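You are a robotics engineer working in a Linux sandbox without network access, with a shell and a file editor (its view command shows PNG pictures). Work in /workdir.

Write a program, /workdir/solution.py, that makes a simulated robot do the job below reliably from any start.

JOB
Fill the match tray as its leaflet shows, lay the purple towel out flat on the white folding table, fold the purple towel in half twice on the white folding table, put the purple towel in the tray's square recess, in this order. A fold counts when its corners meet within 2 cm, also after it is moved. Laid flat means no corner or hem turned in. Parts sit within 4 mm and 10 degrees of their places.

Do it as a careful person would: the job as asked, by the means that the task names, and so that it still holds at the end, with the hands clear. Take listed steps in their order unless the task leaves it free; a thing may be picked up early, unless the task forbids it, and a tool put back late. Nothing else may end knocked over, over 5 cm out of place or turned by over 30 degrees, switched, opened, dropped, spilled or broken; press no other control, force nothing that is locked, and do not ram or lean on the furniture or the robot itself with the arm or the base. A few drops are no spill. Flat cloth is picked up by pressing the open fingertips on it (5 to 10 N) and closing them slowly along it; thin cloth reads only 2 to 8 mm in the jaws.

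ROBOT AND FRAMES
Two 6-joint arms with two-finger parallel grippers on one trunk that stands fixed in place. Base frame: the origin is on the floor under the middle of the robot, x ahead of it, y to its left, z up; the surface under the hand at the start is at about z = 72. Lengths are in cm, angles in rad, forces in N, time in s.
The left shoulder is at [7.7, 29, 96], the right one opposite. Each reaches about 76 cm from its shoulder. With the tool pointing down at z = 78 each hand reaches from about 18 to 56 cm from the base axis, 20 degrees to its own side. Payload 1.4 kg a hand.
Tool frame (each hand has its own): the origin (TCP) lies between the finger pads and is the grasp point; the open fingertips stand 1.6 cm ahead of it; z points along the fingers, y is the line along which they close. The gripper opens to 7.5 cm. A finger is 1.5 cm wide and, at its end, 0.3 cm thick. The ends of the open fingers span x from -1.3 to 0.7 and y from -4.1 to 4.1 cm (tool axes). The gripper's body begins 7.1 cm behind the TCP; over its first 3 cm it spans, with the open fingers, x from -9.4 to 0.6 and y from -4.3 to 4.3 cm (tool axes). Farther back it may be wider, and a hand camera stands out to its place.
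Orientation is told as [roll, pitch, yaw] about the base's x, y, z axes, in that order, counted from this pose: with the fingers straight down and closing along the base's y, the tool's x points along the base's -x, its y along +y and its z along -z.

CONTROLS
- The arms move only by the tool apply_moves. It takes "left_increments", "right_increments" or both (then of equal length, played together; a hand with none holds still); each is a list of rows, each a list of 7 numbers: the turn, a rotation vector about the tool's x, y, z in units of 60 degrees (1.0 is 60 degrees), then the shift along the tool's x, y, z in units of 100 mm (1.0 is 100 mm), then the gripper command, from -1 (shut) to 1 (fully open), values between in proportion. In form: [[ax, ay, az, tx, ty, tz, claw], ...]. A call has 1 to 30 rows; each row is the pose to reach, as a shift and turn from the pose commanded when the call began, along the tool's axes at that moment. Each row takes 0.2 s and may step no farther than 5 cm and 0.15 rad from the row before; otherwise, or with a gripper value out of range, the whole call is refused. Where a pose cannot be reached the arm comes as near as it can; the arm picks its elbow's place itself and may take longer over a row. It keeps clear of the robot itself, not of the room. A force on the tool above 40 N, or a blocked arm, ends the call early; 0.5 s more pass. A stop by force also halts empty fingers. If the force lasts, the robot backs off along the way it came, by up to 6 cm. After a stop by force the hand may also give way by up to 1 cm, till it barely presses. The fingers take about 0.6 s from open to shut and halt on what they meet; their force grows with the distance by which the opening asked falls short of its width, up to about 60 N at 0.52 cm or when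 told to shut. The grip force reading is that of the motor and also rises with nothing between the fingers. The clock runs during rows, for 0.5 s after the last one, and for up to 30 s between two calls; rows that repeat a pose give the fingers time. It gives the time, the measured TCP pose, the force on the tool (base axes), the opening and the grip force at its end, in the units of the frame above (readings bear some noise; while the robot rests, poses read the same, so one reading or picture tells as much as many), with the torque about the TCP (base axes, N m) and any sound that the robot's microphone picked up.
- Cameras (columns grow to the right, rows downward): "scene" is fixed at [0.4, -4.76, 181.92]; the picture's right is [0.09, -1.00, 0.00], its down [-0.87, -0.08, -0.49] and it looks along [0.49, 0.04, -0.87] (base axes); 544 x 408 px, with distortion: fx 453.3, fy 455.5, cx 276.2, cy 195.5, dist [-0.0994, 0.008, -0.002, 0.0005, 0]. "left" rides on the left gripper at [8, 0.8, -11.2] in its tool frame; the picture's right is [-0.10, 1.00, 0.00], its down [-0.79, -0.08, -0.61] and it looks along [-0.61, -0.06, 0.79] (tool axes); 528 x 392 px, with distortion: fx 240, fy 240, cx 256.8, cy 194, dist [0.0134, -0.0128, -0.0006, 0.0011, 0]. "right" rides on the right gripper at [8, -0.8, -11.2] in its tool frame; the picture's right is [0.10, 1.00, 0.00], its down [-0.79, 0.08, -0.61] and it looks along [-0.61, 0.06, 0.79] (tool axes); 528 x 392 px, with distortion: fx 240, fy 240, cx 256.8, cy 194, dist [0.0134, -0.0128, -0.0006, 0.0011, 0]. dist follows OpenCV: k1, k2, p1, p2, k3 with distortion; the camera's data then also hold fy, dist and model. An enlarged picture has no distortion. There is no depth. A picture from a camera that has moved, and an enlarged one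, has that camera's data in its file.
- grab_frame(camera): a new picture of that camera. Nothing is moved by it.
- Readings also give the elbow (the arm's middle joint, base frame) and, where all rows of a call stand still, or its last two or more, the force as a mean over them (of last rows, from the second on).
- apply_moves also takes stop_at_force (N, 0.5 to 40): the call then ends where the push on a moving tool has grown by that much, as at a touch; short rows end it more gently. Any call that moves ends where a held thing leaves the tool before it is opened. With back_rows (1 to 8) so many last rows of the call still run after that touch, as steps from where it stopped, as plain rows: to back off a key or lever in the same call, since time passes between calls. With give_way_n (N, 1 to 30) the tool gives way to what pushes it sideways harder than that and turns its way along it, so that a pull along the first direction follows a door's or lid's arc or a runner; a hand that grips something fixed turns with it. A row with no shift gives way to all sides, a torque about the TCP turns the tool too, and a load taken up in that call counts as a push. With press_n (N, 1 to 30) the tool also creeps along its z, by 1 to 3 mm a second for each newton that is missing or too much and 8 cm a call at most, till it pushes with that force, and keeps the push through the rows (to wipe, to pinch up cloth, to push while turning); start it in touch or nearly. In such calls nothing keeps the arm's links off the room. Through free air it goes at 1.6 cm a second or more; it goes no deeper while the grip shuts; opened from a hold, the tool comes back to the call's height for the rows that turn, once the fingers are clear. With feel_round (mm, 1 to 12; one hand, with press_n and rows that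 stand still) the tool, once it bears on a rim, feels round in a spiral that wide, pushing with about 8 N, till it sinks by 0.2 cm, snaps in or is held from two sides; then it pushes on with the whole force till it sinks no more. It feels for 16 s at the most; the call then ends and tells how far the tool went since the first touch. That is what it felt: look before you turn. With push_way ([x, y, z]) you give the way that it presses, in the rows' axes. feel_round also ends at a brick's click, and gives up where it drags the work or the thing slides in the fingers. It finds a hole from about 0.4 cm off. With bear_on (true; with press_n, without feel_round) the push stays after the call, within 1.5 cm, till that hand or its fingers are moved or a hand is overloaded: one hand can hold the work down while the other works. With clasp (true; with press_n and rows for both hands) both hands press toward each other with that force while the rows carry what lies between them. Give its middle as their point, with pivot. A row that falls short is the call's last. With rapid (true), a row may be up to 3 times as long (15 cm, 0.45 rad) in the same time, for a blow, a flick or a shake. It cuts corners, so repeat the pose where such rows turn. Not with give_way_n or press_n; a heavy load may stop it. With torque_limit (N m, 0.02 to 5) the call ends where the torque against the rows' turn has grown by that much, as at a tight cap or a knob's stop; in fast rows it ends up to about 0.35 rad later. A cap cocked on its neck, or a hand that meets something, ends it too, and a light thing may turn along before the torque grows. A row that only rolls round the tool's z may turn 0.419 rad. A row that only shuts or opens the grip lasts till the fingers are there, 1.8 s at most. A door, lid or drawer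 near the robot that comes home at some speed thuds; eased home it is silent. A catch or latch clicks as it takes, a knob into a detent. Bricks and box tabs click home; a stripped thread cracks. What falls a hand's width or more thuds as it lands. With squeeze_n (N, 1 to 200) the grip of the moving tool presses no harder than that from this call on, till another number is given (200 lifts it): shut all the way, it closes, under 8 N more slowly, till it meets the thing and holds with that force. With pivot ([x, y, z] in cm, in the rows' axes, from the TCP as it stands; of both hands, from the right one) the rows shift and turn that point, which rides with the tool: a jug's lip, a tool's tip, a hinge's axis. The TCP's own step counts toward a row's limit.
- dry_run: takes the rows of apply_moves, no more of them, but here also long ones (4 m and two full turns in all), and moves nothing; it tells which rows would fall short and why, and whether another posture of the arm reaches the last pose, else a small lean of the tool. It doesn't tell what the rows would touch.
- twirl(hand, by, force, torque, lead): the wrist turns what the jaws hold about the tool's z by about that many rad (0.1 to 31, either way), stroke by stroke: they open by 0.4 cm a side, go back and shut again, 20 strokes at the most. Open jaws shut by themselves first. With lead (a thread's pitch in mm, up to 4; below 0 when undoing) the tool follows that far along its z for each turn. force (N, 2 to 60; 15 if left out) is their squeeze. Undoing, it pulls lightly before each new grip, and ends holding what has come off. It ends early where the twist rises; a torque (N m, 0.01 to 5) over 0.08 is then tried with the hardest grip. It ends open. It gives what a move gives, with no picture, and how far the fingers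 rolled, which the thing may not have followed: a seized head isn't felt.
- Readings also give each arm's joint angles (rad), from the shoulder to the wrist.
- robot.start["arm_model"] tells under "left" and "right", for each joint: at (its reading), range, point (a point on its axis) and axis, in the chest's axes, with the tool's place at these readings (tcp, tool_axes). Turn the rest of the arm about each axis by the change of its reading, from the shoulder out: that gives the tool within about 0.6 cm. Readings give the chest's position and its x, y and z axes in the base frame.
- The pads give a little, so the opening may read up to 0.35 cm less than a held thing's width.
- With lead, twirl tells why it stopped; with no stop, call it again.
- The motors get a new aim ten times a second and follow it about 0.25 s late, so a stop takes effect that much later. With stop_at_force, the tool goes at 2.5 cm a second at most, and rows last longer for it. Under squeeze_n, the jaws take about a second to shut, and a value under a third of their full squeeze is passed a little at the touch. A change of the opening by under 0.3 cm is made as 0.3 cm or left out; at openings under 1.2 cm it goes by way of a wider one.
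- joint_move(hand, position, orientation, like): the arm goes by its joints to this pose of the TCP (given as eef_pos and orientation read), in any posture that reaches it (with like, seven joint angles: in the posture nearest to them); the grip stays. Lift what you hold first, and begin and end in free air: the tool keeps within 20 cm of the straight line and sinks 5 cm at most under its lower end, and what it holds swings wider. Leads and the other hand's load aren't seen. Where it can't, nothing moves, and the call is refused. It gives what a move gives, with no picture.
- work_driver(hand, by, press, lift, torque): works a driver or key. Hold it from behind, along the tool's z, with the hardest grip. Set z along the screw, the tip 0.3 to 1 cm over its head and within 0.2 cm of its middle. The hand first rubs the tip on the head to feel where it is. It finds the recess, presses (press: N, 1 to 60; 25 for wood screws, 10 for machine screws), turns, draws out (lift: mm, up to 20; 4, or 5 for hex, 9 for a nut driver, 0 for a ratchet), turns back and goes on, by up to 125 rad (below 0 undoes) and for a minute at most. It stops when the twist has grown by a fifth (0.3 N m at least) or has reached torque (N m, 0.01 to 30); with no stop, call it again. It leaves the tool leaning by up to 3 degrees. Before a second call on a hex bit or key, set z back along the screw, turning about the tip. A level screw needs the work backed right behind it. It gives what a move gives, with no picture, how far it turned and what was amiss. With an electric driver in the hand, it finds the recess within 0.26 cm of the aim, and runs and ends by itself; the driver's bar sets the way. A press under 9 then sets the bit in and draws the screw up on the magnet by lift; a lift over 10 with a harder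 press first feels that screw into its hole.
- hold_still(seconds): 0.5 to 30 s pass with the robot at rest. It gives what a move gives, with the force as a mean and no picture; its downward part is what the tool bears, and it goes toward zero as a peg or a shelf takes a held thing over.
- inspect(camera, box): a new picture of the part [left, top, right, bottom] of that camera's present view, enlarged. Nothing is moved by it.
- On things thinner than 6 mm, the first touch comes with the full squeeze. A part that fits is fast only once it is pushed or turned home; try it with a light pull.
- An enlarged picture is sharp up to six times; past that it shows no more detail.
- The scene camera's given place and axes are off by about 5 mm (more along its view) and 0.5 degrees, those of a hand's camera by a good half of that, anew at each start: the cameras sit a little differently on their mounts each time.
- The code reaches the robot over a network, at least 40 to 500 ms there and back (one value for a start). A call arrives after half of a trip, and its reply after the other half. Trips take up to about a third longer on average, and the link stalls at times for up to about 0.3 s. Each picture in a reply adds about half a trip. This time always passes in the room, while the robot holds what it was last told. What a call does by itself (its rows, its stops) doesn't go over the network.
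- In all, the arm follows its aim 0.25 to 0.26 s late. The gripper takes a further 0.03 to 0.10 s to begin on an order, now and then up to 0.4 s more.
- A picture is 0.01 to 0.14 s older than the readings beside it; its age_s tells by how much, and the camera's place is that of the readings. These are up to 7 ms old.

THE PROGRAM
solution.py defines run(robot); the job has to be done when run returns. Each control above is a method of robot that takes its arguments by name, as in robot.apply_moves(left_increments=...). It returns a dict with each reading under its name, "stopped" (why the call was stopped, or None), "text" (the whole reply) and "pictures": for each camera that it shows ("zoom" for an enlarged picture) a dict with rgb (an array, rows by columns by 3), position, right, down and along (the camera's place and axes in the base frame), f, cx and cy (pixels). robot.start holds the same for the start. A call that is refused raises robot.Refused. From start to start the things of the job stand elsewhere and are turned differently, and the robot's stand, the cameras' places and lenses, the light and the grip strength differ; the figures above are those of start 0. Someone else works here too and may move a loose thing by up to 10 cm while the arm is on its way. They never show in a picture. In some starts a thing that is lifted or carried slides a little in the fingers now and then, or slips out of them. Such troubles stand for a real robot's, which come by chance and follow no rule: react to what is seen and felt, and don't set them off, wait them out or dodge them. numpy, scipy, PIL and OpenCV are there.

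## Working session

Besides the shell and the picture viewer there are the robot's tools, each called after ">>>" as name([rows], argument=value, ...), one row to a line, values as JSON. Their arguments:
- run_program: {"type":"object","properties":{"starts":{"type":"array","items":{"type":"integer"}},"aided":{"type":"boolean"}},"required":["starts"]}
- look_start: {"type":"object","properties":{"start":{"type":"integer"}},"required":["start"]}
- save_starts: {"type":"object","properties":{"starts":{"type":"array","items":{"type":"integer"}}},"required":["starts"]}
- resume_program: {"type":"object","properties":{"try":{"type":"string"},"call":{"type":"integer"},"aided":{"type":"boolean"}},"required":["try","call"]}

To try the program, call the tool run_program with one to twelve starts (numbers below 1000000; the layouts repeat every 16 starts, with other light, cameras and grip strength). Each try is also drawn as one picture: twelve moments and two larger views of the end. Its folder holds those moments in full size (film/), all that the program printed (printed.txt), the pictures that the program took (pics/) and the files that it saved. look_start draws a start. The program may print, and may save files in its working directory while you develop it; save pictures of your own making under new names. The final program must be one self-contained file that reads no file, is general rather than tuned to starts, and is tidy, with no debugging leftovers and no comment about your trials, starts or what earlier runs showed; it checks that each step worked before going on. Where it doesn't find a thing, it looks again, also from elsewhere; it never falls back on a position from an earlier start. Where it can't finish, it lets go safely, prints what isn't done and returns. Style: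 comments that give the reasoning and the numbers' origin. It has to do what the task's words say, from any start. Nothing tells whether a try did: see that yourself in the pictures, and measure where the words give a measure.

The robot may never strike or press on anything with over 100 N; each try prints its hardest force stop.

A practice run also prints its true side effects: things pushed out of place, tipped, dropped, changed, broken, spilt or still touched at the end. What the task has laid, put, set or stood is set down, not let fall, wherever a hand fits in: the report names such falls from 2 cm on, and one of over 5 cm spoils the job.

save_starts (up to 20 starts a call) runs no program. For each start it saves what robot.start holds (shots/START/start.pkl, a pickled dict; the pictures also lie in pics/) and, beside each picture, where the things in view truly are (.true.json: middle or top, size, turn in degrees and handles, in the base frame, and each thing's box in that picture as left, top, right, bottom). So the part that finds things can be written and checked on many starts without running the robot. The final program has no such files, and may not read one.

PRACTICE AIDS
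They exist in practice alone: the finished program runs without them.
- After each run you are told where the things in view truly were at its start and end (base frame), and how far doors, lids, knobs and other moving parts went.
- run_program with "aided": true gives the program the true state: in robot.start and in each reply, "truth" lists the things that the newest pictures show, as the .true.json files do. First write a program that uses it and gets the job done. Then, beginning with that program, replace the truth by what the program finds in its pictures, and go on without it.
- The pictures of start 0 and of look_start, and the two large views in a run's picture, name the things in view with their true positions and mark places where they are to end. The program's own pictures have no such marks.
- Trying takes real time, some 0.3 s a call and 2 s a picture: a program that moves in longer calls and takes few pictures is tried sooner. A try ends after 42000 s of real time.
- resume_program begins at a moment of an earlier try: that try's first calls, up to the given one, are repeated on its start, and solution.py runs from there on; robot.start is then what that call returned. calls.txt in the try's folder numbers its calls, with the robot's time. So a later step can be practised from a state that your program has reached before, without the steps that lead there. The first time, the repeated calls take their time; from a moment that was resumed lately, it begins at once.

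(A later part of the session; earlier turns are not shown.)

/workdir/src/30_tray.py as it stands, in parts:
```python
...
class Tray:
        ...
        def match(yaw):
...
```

>>> run_program(starts=[128,129,131,132,133,135,136,137,138,139,140,143], aided=true)

```text
start 128: the program ran to its end; ended at 1031 s after 596 calls; force stops 0; side effects: none; picture: runs/043_start128/film.png
truly, at the start (base frame, cm): red match ball middle [26.0, -6.0, 75.8], turned -90.0 degrees; yellow match ball middle [34.0, -6.0, 75.8], turned -90.0 degrees; white match ball middle [45.7, -13.1, 75.1], turned 39.0 degrees; blue match chalk middle [39.4, 4.0, 73.3], turned 36.0 degrees; green match chalk middle [32.9, 8.9, 73.3], turned 24.0 degrees; sand shot timer middle [45.0, 11.8, 74.5], turned -7.0 degrees; capped tip pick middle [35.3, -14.7, 74.1], turned 19.0 degrees; round tip shaper middle [51.2, 8.2, 73.5], turned -161.0 degrees; purple towel middle [57.7, -1.8, 74.1], its own corners [[52.9, -2.4, 72.4], [56.5, -10.9, 72.5], [62.8, -9.4, 72.3], [62.6, 9.3, 72.8]], 36% lying open; white folding table top [54.0, 30.0, 72.0], turned -90.0 degrees; tray's square recess top [33.0, -29.9, 72.4], turned -90.0 degrees; black ball rest middle [34.0, -6.0, 72.6], turned -90.0 degrees; wooden match tray middle [39.5, -29.9, 72.9], turned -90.0 degrees; match tray leaflet middle [78.1, -19.8, 85.3], turned -91.0 degrees
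truly, at the end (base frame, cm): red match ball middle [46.3, -29.9, 75.9], turned -165.0 degrees; yellow match ball middle [46.3, -36.9, 75.9], turned 166.0 degrees; white match ball middle [46.3, -22.9, 75.9], turned 25.0 degrees; blue match chalk middle [53.2, -21.3, 73.7], turned 0.0 degrees; green match chalk middle [53.3, -25.8, 73.7], turned 94.0 degrees; sand shot timer middle [53.3, -30.1, 74.9], turned -94.0 degrees; capped tip pick middle [53.2, -34.1, 74.5], turned -71.0 degrees; round tip shaper middle [53.3, -38.1, 73.9], turned -131.0 degrees; purple towel middle [46.7, 12.3, 72.7], its own corners [[39.1, 0.3, 72.4], [40.5, -0.1, 73.1], [43.1, 25.3, 74.1], [41.7, 24.0, 72.3]], 51% lying open; white folding table top [54.0, 30.0, 72.0], turned -90.0 degrees; tray's square recess top [33.0, -29.9, 72.4], turned -90.0 degrees; green t-shirt middle [36.9, 62.0, 75.5], its own corners (two of the hem, then the upper outer ends) [[28.8, 62.5, 72.2], [36.4, 64.3, 72.1], [38.5, 52.2, 72.1], [30.8, 69.3, 72.3]], the middle of its top edge [46.1, 56.7, 72.2], 17% lying open; wooden match tray middle [39.5, -29.9, 72.9], turned -90.0 degrees
Stopped, because dev cap. Not done: lay the towel flat, fold it in half, fold it in half again, put it in the recess.
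maxH 25.53 max3 25.55

start 129: the program ran to its end; ended at 516 s after 308 calls; force stops 0; side effects: none; picture: runs/043_start129/film.png
truly, at the start (base frame, cm): red match ball middle [29.0, -11.8, 75.8], turned -89.0 degrees; yellow match ball middle [37.0, -11.7, 75.8], turned -89.0 degrees; white match ball middle [42.1, 8.8, 75.1], turned -98.0 degrees; blue match chalk middle [28.1, 1.2, 73.3], turned -21.0 degrees; green match chalk middle [31.2, -20.7, 73.3], turned -73.0 degrees; sand shot timer middle [22.7, -18.2, 74.5], turned 144.0 degrees; capped tip pick middle [49.0, -20.1, 74.1], turned -7.0 degrees; round tip shaper middle [39.4, -1.2, 73.5], turned -28.0 degrees; purple towel middle [57.8, -1.1, 73.9], its own corners [[51.2, -2.5, 72.5], [53.2, -11.8, 72.3], [59.5, -9.4, 73.4], [64.9, 8.4, 72.6]], 35% lying open; white folding table top [54.0, 25.0, 72.0], turned -90.0 degrees; tray's square recess top [33.0, -34.9, 72.4], turned -90.0 degrees; black ball rest middle [37.0, -11.7, 72.6], turned -89.0 degrees; wooden match tray middle [39.5, -34.9, 72.9], turned -90.0 degrees
truly, at the end (base frame, cm): red match ball middle [46.3, -34.9, 75.9], turned -176.0 degrees; yellow match ball middle [46.3, -41.9, 75.9], turned -179.0 degrees; white match ball middle [46.3, -27.9, 75.9], turned -142.0 degrees; blue match chalk middle [53.2, -26.3, 73.7], turned -90.0 degrees; green match chalk middle [53.2, -30.7, 73.7], turned 0.0 degrees; sand shot timer middle [53.4, -35.2, 74.9], turned 9.0 degrees; capped tip pick middle [53.3, -39.0, 74.5], turned -113.0 degrees; round tip shaper middle [53.3, -43.2, 73.9], turned 4.0 degrees; purple towel middle [32.7, -35.6, 73.7], its own corners [[26.5, -29.6, 74.6], [27.0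, -28.2, 73.6], [27.0, -29.6, 73.2], [26.5, -30.4, 72.7]], 27% lying open; white folding table top [54.0, 25.0, 72.0], turned -90.0 degrees; tray's square recess top [33.0, -34.9, 72.4], turned -90.0 degrees; green t-shirt middle [36.9, 57.0, 75.5], its own corners (two of the hem, then the upper outer ends) [[28.8, 57.5, 72.2], [36.4, 59.3, 72.1], [38.5, 47.2, 72.1], [30.8, 64.3, 72.3]], the middle of its top edge [46.1, 51.7, 72.2], 17% lying open; wooden match tray middle [39.5, -34.9, 72.9], turned -90.0 degrees
The job is done.
maxH 2.26 max3 2.43

start 131: the program ran to its end; ended at 1032 s after 529 calls; force stops 0; side effects: none; picture: runs/043_start131/film.png
truly, at the start (base frame, cm): red match ball middle [21.0, 4.0, 75.8], turned -90.0 degrees; yellow match ball middle [29.0, 4.0, 75.8], turned -90.0 degrees; white match ball middle [26.0, 20.7, 75.1], turned 10.0 degrees; blue match chalk middle [17.5, -4.0, 73.3], turned -117.0 degrees; green match chalk middle [56.3, -2.7, 73.3], turned -47.0 degrees; sand shot timer middle [56.0, 22.7, 74.5], turned -58.0 degrees; capped tip pick middle [22.6, -2.6, 74.1], turned 118.0 degrees; round tip shaper middle [36.6, 11.9, 73.5], turned 70.0 degrees; purple towel middle [54.8, 10.0, 73.9], its own corners [[48.2, 9.1, 72.3], [53.5, 2.0, 72.4], [57.9, 1.8, 72.6], [60.2, 23.8, 72.8]], 39% lying open; white folding table top [49.0, 40.0, 72.0], turned -90.0 degrees; tray's square recess top [28.0, -19.9, 72.4], turned -90.0 degrees; black ball rest middle [29.0, 4.0, 72.6], turned -90.0 degrees; wooden match tray middle [34.5, -19.9, 72.9], turned -90.0 degrees
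truly, at the end (base frame, cm): red match ball middle [41.3, -19.9, 75.9], turned -16.0 degrees; yellow match ball middle [41.3, -26.9, 75.9], turned 152.0 degrees; white match ball middle [41.3, -12.9, 75.9], turned -35.0 degrees; blue match chalk middle [48.4, -11.5, 73.7], turned -90.0 degrees; green match chalk middle [48.4, -15.7, 73.7], turned 0.0 degrees; sand shot timer middle [48.2, -20.0, 74.9], turned -43.0 degrees; capped tip pick middle [48.2, -24.1, 74.5], turned -33.0 degrees; round tip shaper middle [48.2, -28.1, 73.9], turned -50.0 degrees; purple towel middle [58.7, 30.2, 73.5], its own corners [[51.5, 32.0, 72.3], [55.0, 39.6, 72.3], [68.0, 34.9, 72.3], [55.5, 35.0, 72.3]], 31% lying open; white folding table top [49.0, 40.0, 72.0], turned -90.0 degrees; tray's square recess top [28.0, -19.9, 72.4], turned -90.0 degrees; green t-shirt middle [31.9, 72.0, 75.5], its own corners (two of the hem, then the upper outer ends) [[23.8, 72.5, 72.2], [31.4, 74.3, 72.1], [33.5, 62.2, 72.1], [25.8, 79.3, 72.3]], the middle of its top edge [41.1, 66.7, 72.2], 17% lying open
Stopped, because dev cap. Not done: lay the towel flat, fold it in half, fold it in half again, put it in the recess.
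maxH 16.75 max3 16.75

start 132: the program ran to its end; ended at 722 s after 370 calls; force stops 1, the hardest at 40 N; side effects: none; picture: runs/043_start132/film.png
truly, at the start (base frame, cm): red match ball middle [26.0, -6.0, 75.8], turned -90.0 degrees; yellow match ball middle [34.0, -6.0, 75.8], turned -90.0 degrees; white match ball middle [44.7, -11.8, 75.1], turned -9.0 degrees; blue match chalk middle [25.7, 9.4, 73.3], turned -170.0 degrees; green match chalk middle [26.9, 4.0, 73.3], turned 47.0 degrees; sand shot timer middle [36.0, 4.0, 74.5], turned 8.0 degrees; capped tip pick middle [25.6, -13.5, 74.1], turned -20.0 degrees; round tip shaper middle [34.4, -12.9, 73.5], turned -36.0 degrees; purple towel middle [58.7, -4.6, 73.8], its own corners [[51.8, -5.5, 72.4], [57.3, -12.7, 72.4], [62.6, -12.3, 72.3], [63.9, 9.1, 72.7]], 41% lying open; white folding table top [54.0, 30.0, 72.0], turned -90.0 degrees; tray's square recess top [33.0, -29.9, 72.4], turned -90.0 degrees; black ball rest middle [34.0, -6.0, 72.6], turned -90.0 degrees; wooden match tray middle [39.5, -29.9, 72.9], turned -90.0 degrees
truly, at the end (base frame, cm): red match ball middle [46.3, -29.9, 75.9], turned -150.0 degrees; yellow match ball middle [46.3, -36.9, 75.9], turned 165.0 degrees; white match ball middle [46.3, -22.9, 75.9], turned -24.0 degrees; blue match chalk middle [53.2, -21.3, 73.7], turned 90.0 degrees; green match chalk middle [53.2, -25.9, 73.7], turned 90.0 degrees; sand shot timer middle [53.4, -30.2, 74.9], turned -82.0 degrees; capped tip pick middle [53.2, -34.1, 74.5], turned -156.0 degrees; round tip shaper middle [53.2, -38.1, 73.9], turned -140.0 degrees; purple towel middle [32.2, -30.1, 73.8], its own corners [[25.4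, -25.0, 74.4], [25.6, -23.8, 73.4], [26.1, -24.5, 73.1], [25.7, -25.4, 72.7]], 27% lying open; white folding table top [54.0, 30.0, 72.0], turned -90.0 degrees; tray's square recess top [33.0, -29.9, 72.4], turned -90.0 degrees; green t-shirt middle [36.9, 62.0, 75.5], its own corners (two of the hem, then the upper outer ends) [[28.8, 62.5, 72.2], [36.4, 64.3, 72.1], [38.5, 52.2, 72.1], [30.8, 69.3, 72.3]], the middle of its top edge [46.1, 56.7, 72.2], 17% lying open; wooden match tray middle [39.5, -29.9, 72.9], turned -90.0 degrees
The job is done.
maxH 1.60 max3 1.77

start 133: the program ran to its end; ended at 1043 s after 555 calls; force stops 0; side effects: none; picture: runs/043_start133/film.png
truly, at the start (base frame, cm): red match ball middle [21.0, -11.0, 75.8], turned -90.0 degrees; yellow match ball middle [28.7, -18.0, 75.1], turned 3.0 degrees; white match ball middle [43.7, -10.0, 75.1], turned -14.0 degrees; blue match chalk middle [18.2, 7.3, 73.3], turned -127.0 degrees; green match chalk middle [24.4, -0.5, 73.3], turned 61.0 degrees; sand shot timer middle [35.4, -17.7, 74.5], turned -98.0 degrees; capped tip pick middle [30.8, 1.4, 74.1], turned 61.0 degrees; round tip shaper middle [42.4, -18.8, 73.5], turned -80.0 degrees; purple towel middle [53.7, -7.1, 73.9], its own corners [[48.2, -7.6, 72.4], [53.3, -16.6, 72.5], [58.4, -14.7, 72.3], [57.6, 4.3, 72.8]], 36% lying open; white folding table top [49.0, 25.0, 72.0], turned -90.0 degrees; tray's square recess top [28.0, -34.9, 72.4], turned -90.0 degrees; black ball rest middle [29.0, -11.0, 72.6], turned -90.0 degrees; wooden match tray middle [34.5, -34.9, 72.9], turned -90.0 degrees
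truly, at the end (base frame, cm): red match ball middle [41.3, -34.9, 75.9], turned -180.0 degrees; yellow match ball middle [41.3, -41.9, 75.9], turned -102.0 degrees; white match ball middle [41.3, -27.9, 75.9], turned -44.0 degrees; blue match chalk middle [48.3, -26.3, 73.7], turned -90.0 degrees; green match chalk middle [48.3, -30.9, 73.7], turned -91.0 degrees; sand shot timer middle [48.2, -35.1, 74.9], turned -173.0 degrees; capped tip pick middle [48.3, -39.1, 74.5], turned -44.0 degrees; round tip shaper middle [48.2, -43.3, 73.9], turned -154.0 degrees; purple towel middle [37.0, 10.8, 72.5], its own corners [[34.2, 18.6, 73.0], [28.1, -5.4, 72.6], [52.4, 2.9, 72.6], [43.6, 27.0, 72.3]], 85% lying open; white folding table top [49.0, 25.0, 72.0], turned -90.0 degrees; tray's square recess top [28.0, -34.9, 72.4], turned -90.0 degrees; green t-shirt middle [31.9, 57.0, 75.5], its own corners (two of the hem, then the upper outer ends) [[23.8, 57.5, 72.2], [31.4, 59.3, 72.1], [33.5, 47.2, 72.1], [25.8, 64.3, 72.3]], the middle of its top edge [41.1, 51.7, 72.2], 17% lying open; wooden match tray middle [34.5, -34.9, 72.9], turned -90.0 degrees; folded green t-shirt middle [32.3, 86.5, 75.1], turned -89.0 degrees; folded green t-shirt middle [33.2, 85.8, 73.0], turned -91.0 degrees
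Stopped, because dev cap. Not done: lay the towel flat, fold it in half, fold it in half again, put it in the recess.
maxH 35.92 max3 35.92

start 135: the program ran to its end; ended at 654 s after 377 calls; force stops 0; side effects: none; picture: runs/043_start135/film.png
truly, at the start (base frame, cm): red match ball middle [19.5, -10.2, 75.8], turned -101.0 degrees; yellow match ball middle [27.3, -11.8, 75.8], turned -101.0 degrees; white match ball middle [19.6, 4.1, 75.1], turned 173.0 degrees; blue match chalk middle [41.7, 7.5, 73.3], turned -148.0 degrees; green match chalk middle [33.3, 8.0, 73.3], turned -46.0 degrees; sand shot timer middle [34.0, -0.4, 74.5], turned -110.0 degrees; capped tip pick middle [32.7, -19.8, 74.1], turned -4.0 degrees; round tip shaper middle [43.6, -13.3, 73.5], turned 27.0 degrees; purple towel middle [54.4, -3.6, 73.7], its own corners [[48.4, -4.5, 72.3], [53.3, -12.3, 72.4], [59.7, -11.2, 72.4], [58.3, 10.3, 72.8]], 43% lying open; white folding table top [49.0, 25.0, 72.0], turned -90.0 degrees; wooden match tray middle [34.5, -34.9, 72.9], turned -90.0 degrees; black ball rest middle [27.3, -11.8, 72.6], turned -101.0 degrees; match tray leaflet middle [75.0, -20.9, 85.3], turned -89.0 degrees
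truly, at the end (base frame, cm): red match ball middle [41.3, -34.9, 75.9], turned -144.0 degrees; yellow match ball middle [41.3, -41.9, 75.9], turned 139.0 degrees; white match ball middle [41.3, -27.9, 75.9], turned 173.0 degrees; blue match chalk middle [48.4, -26.3, 73.7], turned -90.0 degrees; green match chalk middle [48.3, -30.9, 73.7], turned 179.0 degrees; sand shot timer middle [48.3, -35.2, 74.9], turned 159.0 degrees; capped tip pick middle [48.2, -39.0, 74.5], turned -79.0 degrees; round tip shaper middle [48.2, -43.3, 73.9], turned -64.0 degrees; purple towel middle [29.2, -35.7, 73.7], its own corners [[22.4, -30.6, 74.7], [22.7, -29.3, 73.6], [22.9, -29.9, 73.1], [22.7, -30.9, 72.7]], 27% lying open; white folding table top [49.0, 25.0, 72.0], turned -90.0 degrees; tray's square recess top [28.0, -34.9, 72.4], turned -90.0 degrees; green t-shirt middle [31.9, 57.0, 75.5], its own corners (two of the hem, then the upper outer ends) [[23.8, 57.5, 72.2], [31.4, 59.3, 72.1], [33.5, 47.2, 72.1], [25.8, 64.3, 72.3]], the middle of its top edge [41.1, 51.7, 72.2], 17% lying open; wooden match tray middle [34.5, -34.9, 72.9], turned -90.0 degrees; folded green t-shirt middle [32.3, 86.5, 75.1], turned -89.0 degrees; folded green t-shirt middle [33.2, 85.8, 73.0], turned -91.0 degrees
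The job is done.
maxH 1.60 max3 2.04

start 136: the program ran to its end; ended at 636 s after 384 calls; force stops 0; side effects: none; picture: runs/043_start136/film.png
truly, at the start (base frame, cm): red match ball middle [21.0, -11.0, 75.8], turned -90.0 degrees; yellow match ball middle [35.6, -18.1, 75.1], turned 35.0 degrees; white match ball middle [46.0, 11.0, 75.1], turned 67.0 degrees; blue match chalk middle [52.7, -17.9, 73.3], turned -174.0 degrees; green match chalk middle [25.4, 9.2, 73.3], turned 116.0 degrees; sand shot timer middle [45.8, -19.7, 74.5], turned -12.0 degrees; capped tip pick middle [25.2, -18.6, 74.1], turned -94.0 degrees; round tip shaper middle [36.6, 6.8, 73.5], turned -158.0 degrees; purple towel middle [52.7, -6.8, 74.1], its own corners [[47.9, -7.4, 72.4], [51.5, -15.9, 72.5], [57.8, -14.4, 72.3], [57.6, 4.3, 72.8]], 36% lying open; white folding table top [49.0, 25.0, 72.0], turned -90.0 degrees; tray's square recess top [28.0, -34.9, 72.4], turned -90.0 degrees; black ball rest middle [29.0, -11.0, 72.6], turned -90.0 degrees; wooden match tray middle [34.5, -34.9, 72.9], turned -90.0 degrees; match tray leaflet middle [73.5, -17.5, 85.3], turned -92.0 degrees
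truly, at the end (base frame, cm): red match ball middle [41.3, -34.9, 75.9], turned -180.0 degrees; yellow match ball middle [41.3, -41.9, 75.9], turned -39.0 degrees; white match ball middle [41.3, -27.9, 75.9], turned 23.0 degrees; blue match chalk middle [48.2, -26.3, 73.7], turned 180.0 degrees; green match chalk middle [48.2, -30.8, 73.7], turned 89.0 degrees; sand shot timer middle [48.2, -35.2, 74.9], turned -88.0 degrees; capped tip pick middle [48.2, -39.1, 74.5], turned 131.0 degrees; round tip shaper middle [48.2, -43.2, 73.9], turned 112.0 degrees; purple towel middle [29.2, -34.8, 73.7], its own corners [[22.3, -29.7, 74.7], [22.6, -28.5, 73.2], [23.5, -28.9, 73.0], [22.7, -30.1, 72.7]], 27% lying open; white folding table top [49.0, 25.0, 72.0], turned -90.0 degrees; tray's square recess top [28.0, -34.9, 72.4], turned -90.0 degrees; green t-shirt middle [31.9, 57.0, 75.5], its own corners (two of the hem, then the upper outer ends) [[23.8, 57.5, 72.2], [31.4, 59.3, 72.1], [33.5, 47.2, 72.1], [25.8, 64.3, 72.3]], the middle of its top edge [41.1, 51.7, 72.2], 17% lying open; wooden match tray middle [34.5, -34.9, 72.9], turned -90.0 degrees; folded green t-shirt middle [32.3, 86.5, 75.1], turned -89.0 degrees; folded green t-shirt middle [33.2, 85.8, 73.0], turned -91.0 degrees
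The job is done.
maxH 1.60 max3 2.23

start 137: the program ran to its end; ended at 1022 s after 562 calls; force stops 0; side effects: none; picture: runs/043_start137/film.png
truly, at the start (base frame, cm): red match ball middle [24.0, -3.4, 75.8], turned -90.0 degrees; yellow match ball middle [32.0, -3.4, 75.8], turned -90.0 degrees; white match ball middle [40.0, -3.3, 75.8], turned -90.0 degrees; blue match chalk middle [26.5, -10.1, 73.3], turned -87.0 degrees; green match chalk middle [36.9, -14.8, 73.3], turned 81.0 degrees; sand shot timer middle [49.4, 9.6, 74.5], turned 91.0 degrees; capped tip pick middle [33.2, 3.6, 74.1], turned -157.0 degrees; round tip shaper middle [59.8, -11.4, 73.5], turned -91.0 degrees; purple towel middle [57.7, -1.8, 74.1], its own corners [[52.9, -2.4, 72.4], [56.5, -10.9, 72.5], [62.8, -9.4, 72.3], [62.6, 9.3, 72.8]], 36% lying open; white folding table top [54.0, 30.0, 72.0], turned -90.0 degrees; tray's square recess top [33.0, -29.9, 72.4], turned -90.0 degrees; black ball rest middle [32.0, -3.4, 72.6], turned -90.0 degrees; wooden match tray middle [39.5, -29.9, 72.9], turned -90.0 degrees
truly, at the end (base frame, cm): red match ball middle [46.3, -29.9, 75.9], turned -151.0 degrees; yellow match ball middle [46.3, -36.9, 75.9], turned 165.0 degrees; white match ball middle [46.3, -22.9, 75.9], turned -120.0 degrees; blue match chalk middle [53.2, -21.3, 73.7], turned -180.0 degrees; green match chalk middle [53.3, -25.9, 73.7], turned -180.0 degrees; sand shot timer middle [53.3, -30.1, 74.9], turned 1.0 degrees; capped tip pick middle [53.4, -34.1, 74.5], turned -117.0 degrees; round tip shaper middle [53.4, -38.2, 73.9], turned -43.0 degrees; purple towel middle [40.8, 18.0, 72.4], its own corners [[25.8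, 8.0, 72.3], [31.0, 33.0, 73.2], [55.8, 27.6, 72.3], [48.0, 7.8, 72.3]], 99% lying open; white folding table top [54.0, 30.0, 72.0], turned -90.0 degrees; tray's square recess top [33.0, -29.9, 72.4], turned -90.0 degrees; green t-shirt middle [36.9, 62.0, 75.5], its own corners (two of the hem, then the upper outer ends) [[28.8, 62.5, 72.2], [36.4, 64.3, 72.1], [38.5, 52.2, 72.1], [30.8, 69.3, 72.3]], the middle of its top edge [46.1, 56.7, 72.2], 17% lying open; wooden match tray middle [39.5, -29.9, 72.9], turned -90.0 degrees
Stopped, because dev cap. Not done: lay the towel flat, fold it in half, fold it in half again, put it in the recess.
maxH 35.84 max3 35.84

start 138: the program ran to its end; ended at 1147 s after 553 calls; force stops 0; side effects: none; picture: runs/043_start138/film.png
truly, at the start (base frame, cm): red match ball middle [24.1, -6.3, 75.8], turned -92.0 degrees; yellow match ball middle [41.2, 13.2, 75.1], turned -19.0 degrees; white match ball middle [37.2, 3.1, 75.1], turned -73.0 degrees; blue match chalk middle [23.8, -16.4, 73.3], turned -79.0 degrees; green match chalk middle [33.2, -16.3, 73.3], turned -79.0 degrees; sand shot timer middle [49.9, -14.5, 74.5], turned -73.0 degrees; capped tip pick middle [28.6, -14.6, 74.1], turned 87.0 degrees; round tip shaper middle [48.2, -7.0, 73.5], turned -84.0 degrees; purple towel middle [58.7, 3.3, 73.8], its own corners [[52.2, 2.7, 72.4], [57.7, -4.5, 72.4], [62.7, -4.2, 72.3], [64.5, 16.2, 72.7]], 39% lying open; white folding table top [54.0, 30.0, 72.0], turned -90.0 degrees; tray's square recess top [33.0, -29.9, 72.4], turned -90.0 degrees; black ball rest middle [32.1, -6.6, 72.6], turned -92.0 degrees; wooden match tray middle [39.5, -29.9, 72.9], turned -90.0 degrees
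truly, at the end (base frame, cm): red match ball middle [46.3, -29.9, 75.9], turned 135.0 degrees; yellow match ball middle [46.3, -36.9, 75.9], turned -124.0 degrees; white match ball middle [46.3, -22.9, 75.9], turned -103.0 degrees; blue match chalk middle [53.2, -21.3, 73.7], turned 180.0 degrees; green match chalk middle [53.2, -25.9, 73.7], turned 0.0 degrees; sand shot timer middle [53.4, -30.0, 74.9], turned -44.0 degrees; capped tip pick middle [53.3, -33.9, 74.5], turned 133.0 degrees; round tip shaper middle [53.2, -38.3, 73.9], turned -27.0 degrees; purple towel middle [48.1, 23.4, 73.3], its own corners [[41.6, 27.5, 74.9], [40.2, 27.3, 72.4], [40.9, 27.4, 73.0], [40.7, 28.8, 73.5]], 27% lying open; white folding table top [54.0, 30.0, 72.0], turned -90.0 degrees; tray's square recess top [33.0, -29.9, 72.4], turned -90.0 degrees; green t-shirt middle [36.9, 62.0, 75.5], its own corners (two of the hem, then the upper outer ends) [[28.8, 62.5, 72.2], [36.4, 64.3, 72.1], [38.5, 52.2, 72.1], [30.8, 69.3, 72.3]], the middle of its top edge [46.1, 56.7, 72.2], 17% lying open; wooden match tray middle [39.5, -29.9, 72.9], turned -90.0 degrees
Stopped, because dev cap. Not done: lay the towel flat, fold it in half, fold it in half again, put it in the recess.
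maxH 1.58 max3 2.87

start 139: the program ran to its end; ended at 1072 s after 593 calls; force stops 0; side effects: none; picture: runs/043_start139/film.png
truly, at the start (base frame, cm): red match ball middle [20.1, 3.1, 75.8], turned -91.0 degrees; yellow match ball middle [28.1, 3.0, 75.8], turned -91.0 degrees; white match ball middle [36.1, 2.8, 75.8], turned -91.0 degrees; blue match chalk middle [41.7, 13.4, 73.3], turned -37.0 degrees; green match chalk middle [21.9, -3.7, 73.3], turned -94.0 degrees; sand shot timer middle [31.4, -3.3, 74.5], turned -92.0 degrees; capped tip pick middle [50.8, -6.1, 74.1], turned -13.0 degrees; round tip shaper middle [43.6, 0.2, 73.5], turned -72.0 degrees; purple towel middle [54.0, 11.7, 73.9], its own corners [[48.3, 11.2, 72.4], [53.5, 3.4, 72.4], [59.7, 4.6, 72.3], [58.1, 24.6, 72.8]], 41% lying open; white folding table top [49.0, 40.0, 72.0], turned -90.0 degrees; tray's square recess top [28.0, -19.9, 72.4], turned -90.0 degrees; wooden match tray middle [34.5, -19.9, 72.9], turned -90.0 degrees; black ball rest middle [28.1, 3.0, 72.6], turned -91.0 degrees
truly, at the end (base frame, cm): red match ball middle [41.3, -19.9, 75.9], turned 14.0 degrees; yellow match ball middle [41.3, -26.9, 75.9], turned -120.0 degrees; white match ball middle [41.3, -12.9, 75.9], turned -106.0 degrees; blue match chalk middle [48.3, -11.3, 73.7], turned -1.0 degrees; green match chalk middle [48.2, -15.7, 73.7], turned 0.0 degrees; sand shot timer middle [48.2, -20.0, 74.9], turned -76.0 degrees; capped tip pick middle [48.4, -24.1, 74.5], turned 45.0 degrees; round tip shaper middle [48.3, -28.2, 73.9], turned -162.0 degrees; purple towel middle [46.4, 28.9, 73.3], its own corners [[39.0, 26.3, 72.9], [38.5, 25.4, 72.3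], [38.7, 25.4, 73.9], [37.7, 26.7, 73.7]], 27% lying open; white folding table top [49.0, 40.0, 72.0], turned -90.0 degrees; tray's square recess top [28.0, -19.9, 72.4], turned -90.0 degrees; green t-shirt middle [31.9, 72.0, 75.5], its own corners (two of the hem, then the upper outer ends) [[23.8, 72.5, 72.2], [31.4, 74.3, 72.1], [33.5, 62.2, 72.1], [25.8, 79.3, 72.3]], the middle of its top edge [41.1, 66.7, 72.2], 17% lying open
Stopped, because dev cap. Not done: lay the towel flat, fold it in half, fold it in half again, put it in the recess.
maxH 1.64 max3 2.07

start 140: the program ran to its end; ended at 622 s after 358 calls; force stops 0; side effects: none; picture: runs/043_start140/film.png
truly, at the start (base frame, cm): red match ball middle [19.7, -15.6, 75.8], turned -89.0 degrees; yellow match ball middle [36.2, -4.8, 75.1], turned -25.0 degrees; white match ball middle [44.0, -18.5, 75.1], turned -142.0 degrees; blue match chalk middle [45.8, -25.3, 73.3], turned 113.0 degrees; green match chalk middle [26.3, -23.4, 73.3], turned -165.0 degrees; sand shot timer middle [31.3, -22.9, 74.5], turned 16.0 degrees; capped tip pick middle [24.4, 0.0, 74.1], turned -43.0 degrees; round tip shaper middle [54.4, -26.1, 73.5], turned -79.0 degrees; purple towel middle [53.2, -11.8, 74.0], its own corners [[47.9, -12.4, 72.4], [52.5, -21.3, 72.5], [57.7, -19.5, 72.3], [57.6, -0.7, 72.8]], 36% lying open; white folding table top [49.0, 20.0, 72.0], turned -90.0 degrees; tray's square recess top [28.0, -39.9, 72.4], turned -90.0 degrees; black ball rest middle [27.7, -15.5, 72.6], turned -89.0 degrees; wooden match tray middle [34.5, -39.9, 72.9], turned -90.0 degrees; match tray leaflet middle [74.1, -30.6, 85.3], turned -89.0 degrees
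truly, at the end (base frame, cm): red match ball middle [41.3, -39.9, 75.9], turned -177.0 degrees; yellow match ball middle [41.3, -46.9, 75.9], turned -130.0 degrees; white match ball middle [41.3, -32.9, 75.9], turned -157.0 degrees; blue match chalk middle [48.3, -31.3, 73.7], turned 90.0 degrees; green match chalk middle [48.3, -35.9, 73.7], turned 180.0 degrees; sand shot timer middle [48.2, -40.1, 74.9], turned -43.0 degrees; capped tip pick middle [48.2, -44.1, 74.5], turned -178.0 degrees; round tip shaper middle [48.2, -48.2, 73.9], turned -155.0 degrees; purple towel middle [27.3, -38.9, 73.8], its own corners [[20.6, -34.3, 74.6], [20.9, -32.6, 73.5], [20.6, -33.5, 73.2], [20.4, -34.1, 72.7]], 26% lying open; white folding table top [49.0, 20.0, 72.0], turned -90.0 degrees; tray's square recess top [28.0, -39.9, 72.4], turned -90.0 degrees; green t-shirt middle [31.9, 52.0, 75.5], its own corners (two of the hem, then the upper outer ends) [[23.8, 52.5, 72.2], [31.4, 54.3, 72.1], [33.5, 42.2, 72.1], [25.8, 59.3, 72.3]], the middle of its top edge [41.1, 46.7, 72.2], 17% lying open; wooden match tray middle [34.5, -39.9, 72.9], turned -90.0 degrees; folded green t-shirt middle [32.3, 81.5, 75.1], turned -89.0 degrees; folded green t-shirt middle [33.2, 80.8, 73.0], turned -91.0 degrees
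The job is done.
maxH 1.73 max3 2.05

start 143: the program ran to its end; ended at 1075 s after 552 calls; force stops 0; side effects: none; picture: runs/043_start143/film.png
truly, at the start (base frame, cm): red match ball middle [28.2, -12.6, 75.8], turned -92.0 degrees; yellow match ball middle [36.1, -12.9, 75.8], turned -92.0 degrees; white match ball middle [44.1, -13.1, 75.8], turned -92.0 degrees; blue match chalk middle [35.9, -20.1, 73.3], turned 113.0 degrees; green match chalk middle [51.2, 3.0, 73.3], turned -68.0 degrees; sand shot timer middle [59.7, -17.0, 74.5], turned -166.0 degrees; capped tip pick middle [38.8, 10.9, 74.1], turned 68.0 degrees; round tip shaper middle [37.3, -1.6, 73.5], turned -13.0 degrees; purple towel middle [57.7, -6.8, 74.1], its own corners [[52.9, -7.4, 72.4], [56.5, -15.9, 72.5], [62.8, -14.4, 72.3], [62.6, 4.3, 72.8]], 36% lying open; white folding table top [54.0, 25.0, 72.0], turned -90.0 degrees; tray's square recess top [33.0, -34.9, 72.4], turned -90.0 degrees; black ball rest middle [36.1, -12.9, 72.6], turned -92.0 degrees; wooden match tray middle [39.5, -34.9, 72.9], turned -90.0 degrees
truly, at the end (base frame, cm): red match ball middle [46.3, -34.9, 75.9], turned 162.0 degrees; yellow match ball middle [46.3, -41.9, 75.9], turned 179.0 degrees; white match ball middle [46.3, -27.9, 75.9], turned -122.0 degrees; blue match chalk middle [53.2, -26.3, 73.7], turned 90.0 degrees; green match chalk middle [53.2, -30.7, 73.7], turned 0.0 degrees; sand shot timer middle [53.3, -35.2, 74.9], turned 135.0 degrees; capped tip pick middle [53.2, -39.1, 74.5], turned -51.0 degrees; round tip shaper middle [53.3, -43.2, 73.9], turned -179.0 degrees; purple towel middle [43.9, 11.9, 72.3], its own corners [[37.3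, 28.0, 72.4], [27.9, 4.2, 73.0], [51.5, -4.4, 72.9], [59.9, 19.0, 72.3]], 97% lying open; white folding table top [54.0, 25.0, 72.0], turned -90.0 degrees; tray's square recess top [33.0, -34.9, 72.4], turned -90.0 degrees; green t-shirt middle [36.9, 57.0, 75.5], its own corners (two of the hem, then the upper outer ends) [[28.8, 57.5, 72.2], [36.4, 59.3, 72.1], [38.5, 47.2, 72.1], [30.8, 64.3, 72.3]], the middle of its top edge [46.1, 51.7, 72.2], 17% lying open; wooden match tray middle [39.5, -34.9, 72.9], turned -90.0 degrees
Stopped, because dev cap. Not done: lay the towel flat, fold it in half, fold it in half again, put it in the recess.
maxH 35.38 max3 35.38
```

```bash
cd /workdir; cat > tmp/sm.py <<'E'
import re,glob,sys
for d in sorted(glob.glob('/workdir/runs/%03d_start*'%int(sys.argv[1]))):
    if len(sys.argv)>2 and d.split('start')[1] not in sys.argv[2:]: continue
    out=[]
    for line in open(d+'/dev.txt'):
        t=re.match(r'\[\s*(\d+)\.\d+\s+\d+ p(\d+)\] +(\w+) (.*)',line)
        if not t: continue
        T,n,k,rest=t.groups()
        if k=='find_site': out.append('site@%s'%T)
        elif k=='spread': out.append('s' if 'RAISED' not in rest else 's!')
        elif k=='fold': out.append('F(p%s)'%n if 'True' in rest else 'F!' if 'RAISED' in rest else 'F-')
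        elif k=='corner_spread':
            a=rest.split();out.append('[%s:%s/%s]'%(a[0],a[1][:4],a[3][:4]))
        elif k=='scoop': out.append('scoop'+('!' if 'RAISED' in rest else ''))
        elif k=='stowed': out.append('STOWED '+rest[:5]+'@'+T)
        elif k in('STOPPED','stand_up'): out.append('<%s %s>'%(k,rest[:60]))
    print(d.split('start')[1],' '.join(out))
E
python3 tmp/sm.py 43
```

```text
128 site@429 s s s s s F(p108) [2:1.58/1.17] [2:2.04/1.80] s s s s s s
129 site@298 s s F(p71) [2:0.43/0.42] [2:1.03/0.86] F(p78) [4:1.17/1.90] scoop [4:1.50/2.25] STOWED True @507
131 site@410 <STOPPED stopped in row 17 (right hand): the held thing left the tool> s! s s s s F(p94) [2:1.24/0.92] [2:0.77/0.53] F(p101) [4:1.07/1.58] scoop [4:1.86/2.00] STOWED False@825 s s s s
132 site@438 s s F(p80) [2:1.16/0.80] [2:1.29/1.07] F(p87) [4:1.13/1.45] <STOPPED stopped in row 8 (right hand): the force on the tool passed > scoop! [4:1.29/1.45] scoop [4:1.39/1.60] STOWED True @711
133 site@336 s s s F(p80) [2:1.07/0.72] [2:1.83/1.64] F(p87) [4:2.43/2.0] s s s s s! s s s s
135 site@315 s! s s s F(p87) [2:0.85/0.36] [2:1.3/0.98] F(p94) [4:0.96/1.11] scoop [4:1.47/1.6] STOWED True @643
136 site@288 s s s F(p80) [2:None/1.25] [2:1.65/1.25] [2:None/1.17] [2:1.55/1.17] F(p90) [4:None/1.30] [4:1.03/1.30] scoop [4:None/1.60] [4:1.32/1.60] STOWED True @629
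137 site@356 s s! s s s F(p99) [2:None/0.5] [2:0.68/0.5] [2:None/1.0] [2:1.10/1.0] F(p108) [4:None/2.34] [4:2.81/2.34] s s s s s
138 site@369 s s F(p75) [2:None/1.47] [2:1.85/1.47] s s s s s s s F(p126) [2:None/0.76] [2:1.16/0.76] [2:None/1.00] [2:0.95/1.00] F(p135) [4:None/1.62] [4:2.44/1.62] s
139 site@331 s s s s F(p85) [2:0.91/0.72] [2:1.27/1.08] F(p92) [4:1.06/1.08] scoop [4:1.99/1.83] STOWED False@665 s s s s s s F(p143) [2:1.16/0.98] [2:0.72/0.53] F(p150) [4:2.24/1.56] s
140 site@310 s s F(p73) [2:None/0.1] [2:0.35/0.1] [2:None/0.5] [2:0.85/0.5] F(p83) [4:None/1.3] [4:1.47/1.3] scoop [4:None/1.72] [4:1.84/1.72] STOWED True @615
143 site@355 s s <STOPPED stopped in row 3 (right hand): the held thing left the tool;> s! s! s! s s s s! s s
```

```bash
cd /workdir && for d in runs/043_*; do echo $d $(grep FINAL $d/dev.txt | cut -c1-22) $(stat -c %y $d/dev.txt | cut -c12-19) $(stat -c %y $d/film.png | cut -c12-19) $(stat -c %y $d/v/000.pkl | cut -c12-19); done; nproc; uptime
```

```text
runs/043_start128 [1030.8 5209 p142] FIN 23:32:02 00:00:00 22:05:15
runs/043_start129 [ 515.9 2099 p92] FINA 22:41:24 00:00:00 22:06:26
runs/043_start131 [1031.8 4901 p136] FIN 23:26:56 00:00:00 22:05:16
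runs/043_start132 [ 721.5 2866 p106] FIN 22:54:09 00:00:00 22:06:25
runs/043_start133 [1042.7 4646 p139] FIN 23:22:39 00:00:00 22:05:16
runs/043_start135 [ 653.5 2729 p108] FIN 22:50:41 00:00:00 22:05:15
runs/043_start136 [ 635.6 2656 p106] FIN 22:50:39 00:00:00 22:06:25
runs/043_start137 [1021.6 4812 p139] FIN 23:25:26 00:00:00 22:05:17
runs/043_start138 [1146.6 5272 p142] FIN 23:34:19 00:00:00 22:06:29
runs/043_start139 [1071.8 5452 p156] FIN 23:37:18 00:00:00 22:06:28
runs/043_start140 [ 621.8 2481 p99] FINA 22:46:33 00:00:00 22:05:13
runs/043_start143 [1075.0 4603 p128] FIN 23:23:08 00:00:00 22:06:27
2
 01:29:02 up 1 day, 17:39,  0 users,  load average: 0.00, 0.00, 0.00
```

```bash
cd /workdir && cat tmp/fo.py | head -30; python3 tmp/fo.py 43 128 129 131 132 133 135 136 137 138 139 140 143 2>&1 | cut -c1-200
```

```text
# fo.py RUN starts: corner offsets after each fold / stow, in the towel's axes (ahead,left), relative to the bottom near-right corner
import sys,re,numpy as np
np.set_printoptions(precision=1,suppress=True,linewidth=200,floatmode='fixed',sign=' ')
for s in sys.argv[2:]:
    L=open(f'/workdir/runs/{sys.argv[1]}_start{s}/dev.txt').read().split('\n');last=None;n=0;pend=False
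    for i,l in enumerate(L):
        if '] fold True' in l: pend=True;n+=1
        if 'TRUE open' in l or 'CORNERS' in l:
            o=np.array(eval(re.search(r'(\[\[.*\]\])',l)[1]));op=float(l.split('open')[1].split()[0])
            if op>0.93:
                m=o.mean(0);e=[o[1]-o[0],o[2]-o[1]];a=max([k*x for x in e for k in(1,-1)],key=lambda x:x[0]);a=a/np.linalg.norm(a);lf=np.cross([0,0,1],a);A=np.array([a,lf,[0,0,1]])
                idx={(i,j):int((o@(i*a+j*lf)).argmax()) for i in(1,-1) for j in(1,-1)};order=[idx[-1,-1],idx[1,-1],idx[1,1],idx[-1,1]];n=0;o0=o
            elif pend or 'CORNERS' in l:
                p=(o[order]-[0,0,72.3])@A.T
                if n==1: print(s,'fold1 R',p[1]-p[0],'L',p[2]-p[3],'moved',((o-o0)[order]@A.T)[[0,3],:2].ravel())
                else: print(s,'  fold2' if pend else '  later',*(q-p[0]*[1,1,0] for q in p),'max %.2f'%max(np.hypot(*(x-y)[:2]) for x in p for y in p))
            pend=False
Traceback (most recent call last):
  File "/workdir/tmp/fo.py", line 5, in <module>
    L=open(f'/workdir/runs/{sys.argv[1]}_start{s}/dev.txt').read().split('\n');last=None;n=0;pend=False
      ~~~~^^^^^^^^^^^^^^^^^^^^^^^^^^^^^^^^^^^^^^^^^^^^^^^^^
FileNotFoundError: [Errno 2] No such file or directory: '/workdir/runs/43_start128/dev.txt'
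```

```bash
cd /workdir && ls && wc -l src/*.py && cat build.sh && python3 tmp/fo.py 043 128 129 131 132 133 135 136 137 138 139 140 143
```

```text
__pycache__
build.sh
pics
runs
shots
solution.py
src
src_bak_ctx12
src_bak_ctx13
src_bak_ctx14a
src_bak_ctx15
src_bak_ctx16
start0
tmp
   227 src/10_base.py
   331 src/20_rig.py
   364 src/30_tray.py
   206 src/40_parts.py
   566 src/50_fill.py
   148 src/60_outline.py
   311 src/70_cloth.py
   422 src/80_towel.py
    34 src/90_main.py
   111 src/base.py
    46 src/dev.py
    90 src/dev2.py
  2856 total
#!/bin/bash
# usage: build.sh files...
cat "$@" > /workdir/solution.py
128 fold1 R [-0.8  1.6  1.5] L [ 1.0  0.5  0.6] moved [ 0.9 -0.7  0.3  0.2]
128 fold1 R [ 1.4 -0.2  0.7] L [ 1.2  1.5  1.8] moved [11.4 -3.1 12.1 -3.1]
129 fold1 R [-0.5  0.7  0.8] L [ 0.3 -0.3  0.9] moved [ 0.7 -0.9 -0.1 -0.7]
129   fold2 [ 0.0  0.0  1.9] [-0.3  1.0  0.9] [-0.4 -0.9  0.6] [-0.6 -0.7  0.0] max 1.90
129   later [ 0.0  0.0  2.3] [ 0.5  1.4  1.3] [ 0.5  0.0  0.9] [ 0.0 -0.8  0.4] max 2.25
129   later [ 0.0  0.0  2.3] [ 0.5  1.4  1.3] [ 0.5  0.0  0.9] [ 0.0 -0.8  0.4] max 2.25
131 fold1 R [-0.3  0.4  1.0] L [ 0.8  0.4  1.2] moved [ 0.7 -0.5  0.8  0.1]
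131   fold2 [ 0.0  0.0  2.3] [ 0.1  0.9  1.0] [ 0.6 -0.3  0.7] [-0.0 -0.6  0.1] max 1.58
131   later [ 0.0  0.0  2.8] [ 0.2  1.4  1.6] [ 1.0  1.0  1.1] [ 0.6 -0.6  0.5] max 2.00
131   later [ 0.0  0.0  0.0] [-3.2 -3.8  0.0] [-1.5  4.4  0.0] [ 12.2   2.7   0.0] max 16.75
132 fold1 R [-0.5  0.9  1.2] L [ 0.6  0.5  0.7] moved [ 0.5 -0.2  0.1 -0.2]
132   fold2 [ 0.0  0.0  1.8] [-0.4  0.9  0.7] [ 0.1 -0.1  0.5] [-0.6 -0.6  0.0] max 1.46
132   later [ 0.0  0.0  2.1] [ 0.1  1.2  1.1] [ 0.7  0.6  0.8] [ 0.4 -0.4  0.4] max 1.60
132   later [ 0.0  0.0  2.1] [ 0.1  1.2  1.1] [ 0.7  0.6  0.8] [ 0.4 -0.4  0.4] max 1.60
133 fold1 R [ 1.3  1.0  1.4] L [ 0.7  0.2  1.0] moved [ 0.5 -0.4  0.3  0.6]
133   fold2 [ 0.0  0.0  2.0] [ 1.4  1.1  0.9] [ 0.5  0.1  0.5] [-0.2 -0.1  0.0] max 1.99
133   later [ 0.0  0.0  0.7] [ -5.6 -24.1   0.3] [ 18.5 -15.3   0.3] [ 9.2  8.6  0.0] max 35.91
135 fold1 R [-0.5  0.9  1.4] L [ 0.3  0.2  1.1] moved [ 0.5 -0.2  0.4 -0.2]
135   fold2 [ 0.0  0.0  1.9] [-0.3  0.8  0.9] [-0.2 -0.0  0.5] [-0.5 -0.3  0.0] max 1.12
135   later [ 0.0  0.0  2.4] [ 0.2  1.3  1.3] [ 0.5  0.7  0.8] [ 0.3 -0.3  0.4] max 1.60
135   later [ 0.0  0.0  2.4] [ 0.2  1.3  1.3] [ 0.5  0.7  0.8] [ 0.3 -0.3  0.4] max 1.60
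136 fold1 R [-0.4  1.1  1.7] L [ 1.1  0.6  1.1] moved [ 0.6 -0.4  0.3 -0.0]
136   fold2 [ 0.0  0.0  2.1] [-0.2  0.7  0.5] [ 0.8 -0.0  0.5] [-0.3 -0.6  0.0] max 1.30
136   later [ 0.0  0.0  2.4] [ 0.3  1.2  0.9] [ 1.2  0.8  0.7] [ 0.4 -0.4  0.4] max 1.60
136   later [ 0.0  0.0  2.4] [ 0.3  1.2  0.9] [ 1.2  0.8  0.7] [ 0.4 -0.4  0.4] max 1.60
137 fold1 R [-0.3  1.0  0.7] L [ 0.5 -0.2  0.5] moved [ 0.2  0.1  0.3  0.2]
137   fold2 [ 0.0  0.0  1.3] [ 0.1  0.4  0.4] [-0.8 -1.6  0.6] [-1.3 -1.5  0.0] max 2.34
138 fold1 R [-0.7  1.0  0.9] L [ 1.2  0.9  0.6] moved [ 0.3 -0.3  0.0 -0.3]
138 fold1 R [-0.1  1.0  1.3] L [ 0.7 -0.1  1.0] moved [ 1.0 -0.3  0.3 -0.2]
138   fold2 [ 0.0  0.0  2.5] [-0.8  1.3  1.2] [-1.0 -0.1  0.7] [-1.6 -0.1  0.0] max 1.61
138   later [ 0.0  0.0  2.6] [-1.2  1.1  1.2] [-0.6 -0.3  0.7] [-1.3 -0.5  0.1] max 1.58
139 fold1 R [-0.7  0.8  1.3] L [ 0.6 -0.3  0.4] moved [ 1.1 -0.8  0.4 -0.2]
139   fold2 [ 0.0  0.0  1.8] [-0.7  0.3  0.5] [ 0.2 -0.2  0.5] [-0.5 -0.0  0.0] max 1.08
139   later [ 0.0  0.0  2.0] [ 0.2  1.8  0.8] [ 1.2  1.4  0.9] [ 0.5  0.6  0.6] max 1.85
139 fold1 R [ 0.2  0.5  0.4] L [ 0.9 -0.3  0.8] moved [ 0.9 -0.5  0.3 -0.4]
139   fold2 [ 0.0  0.0  1.6] [ 0.5  1.1  1.2] [ 0.9 -0.3  0.6] [-0.1 -0.3  0.0] max 1.57
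139   later [ 0.0  0.0  1.6] [-1.1  1.2  1.4] [ 0.2  0.9  0.6] [-0.2 -0.0  0.0] max 1.64
140 fold1 R [-0.3  0.4  1.3] L [ 0.0 -0.1  0.9] moved [-0.3  0.0  0.3  0.1]
140   fold2 [ 0.0  0.0  2.0] [ 0.0  1.3  0.8] [-0.3  0.4  0.6] [-0.4  0.4  0.0] max 1.30
140   later [ 0.0  0.0  2.3] [ 0.3  1.7  1.2] [-0.0  0.8  0.9] [-0.2  0.2  0.4] max 1.73
140   later [ 0.0  0.0  2.3] [ 0.3  1.7  1.2] [-0.0  0.8  0.9] [-0.2  0.2  0.4] max 1.73
```

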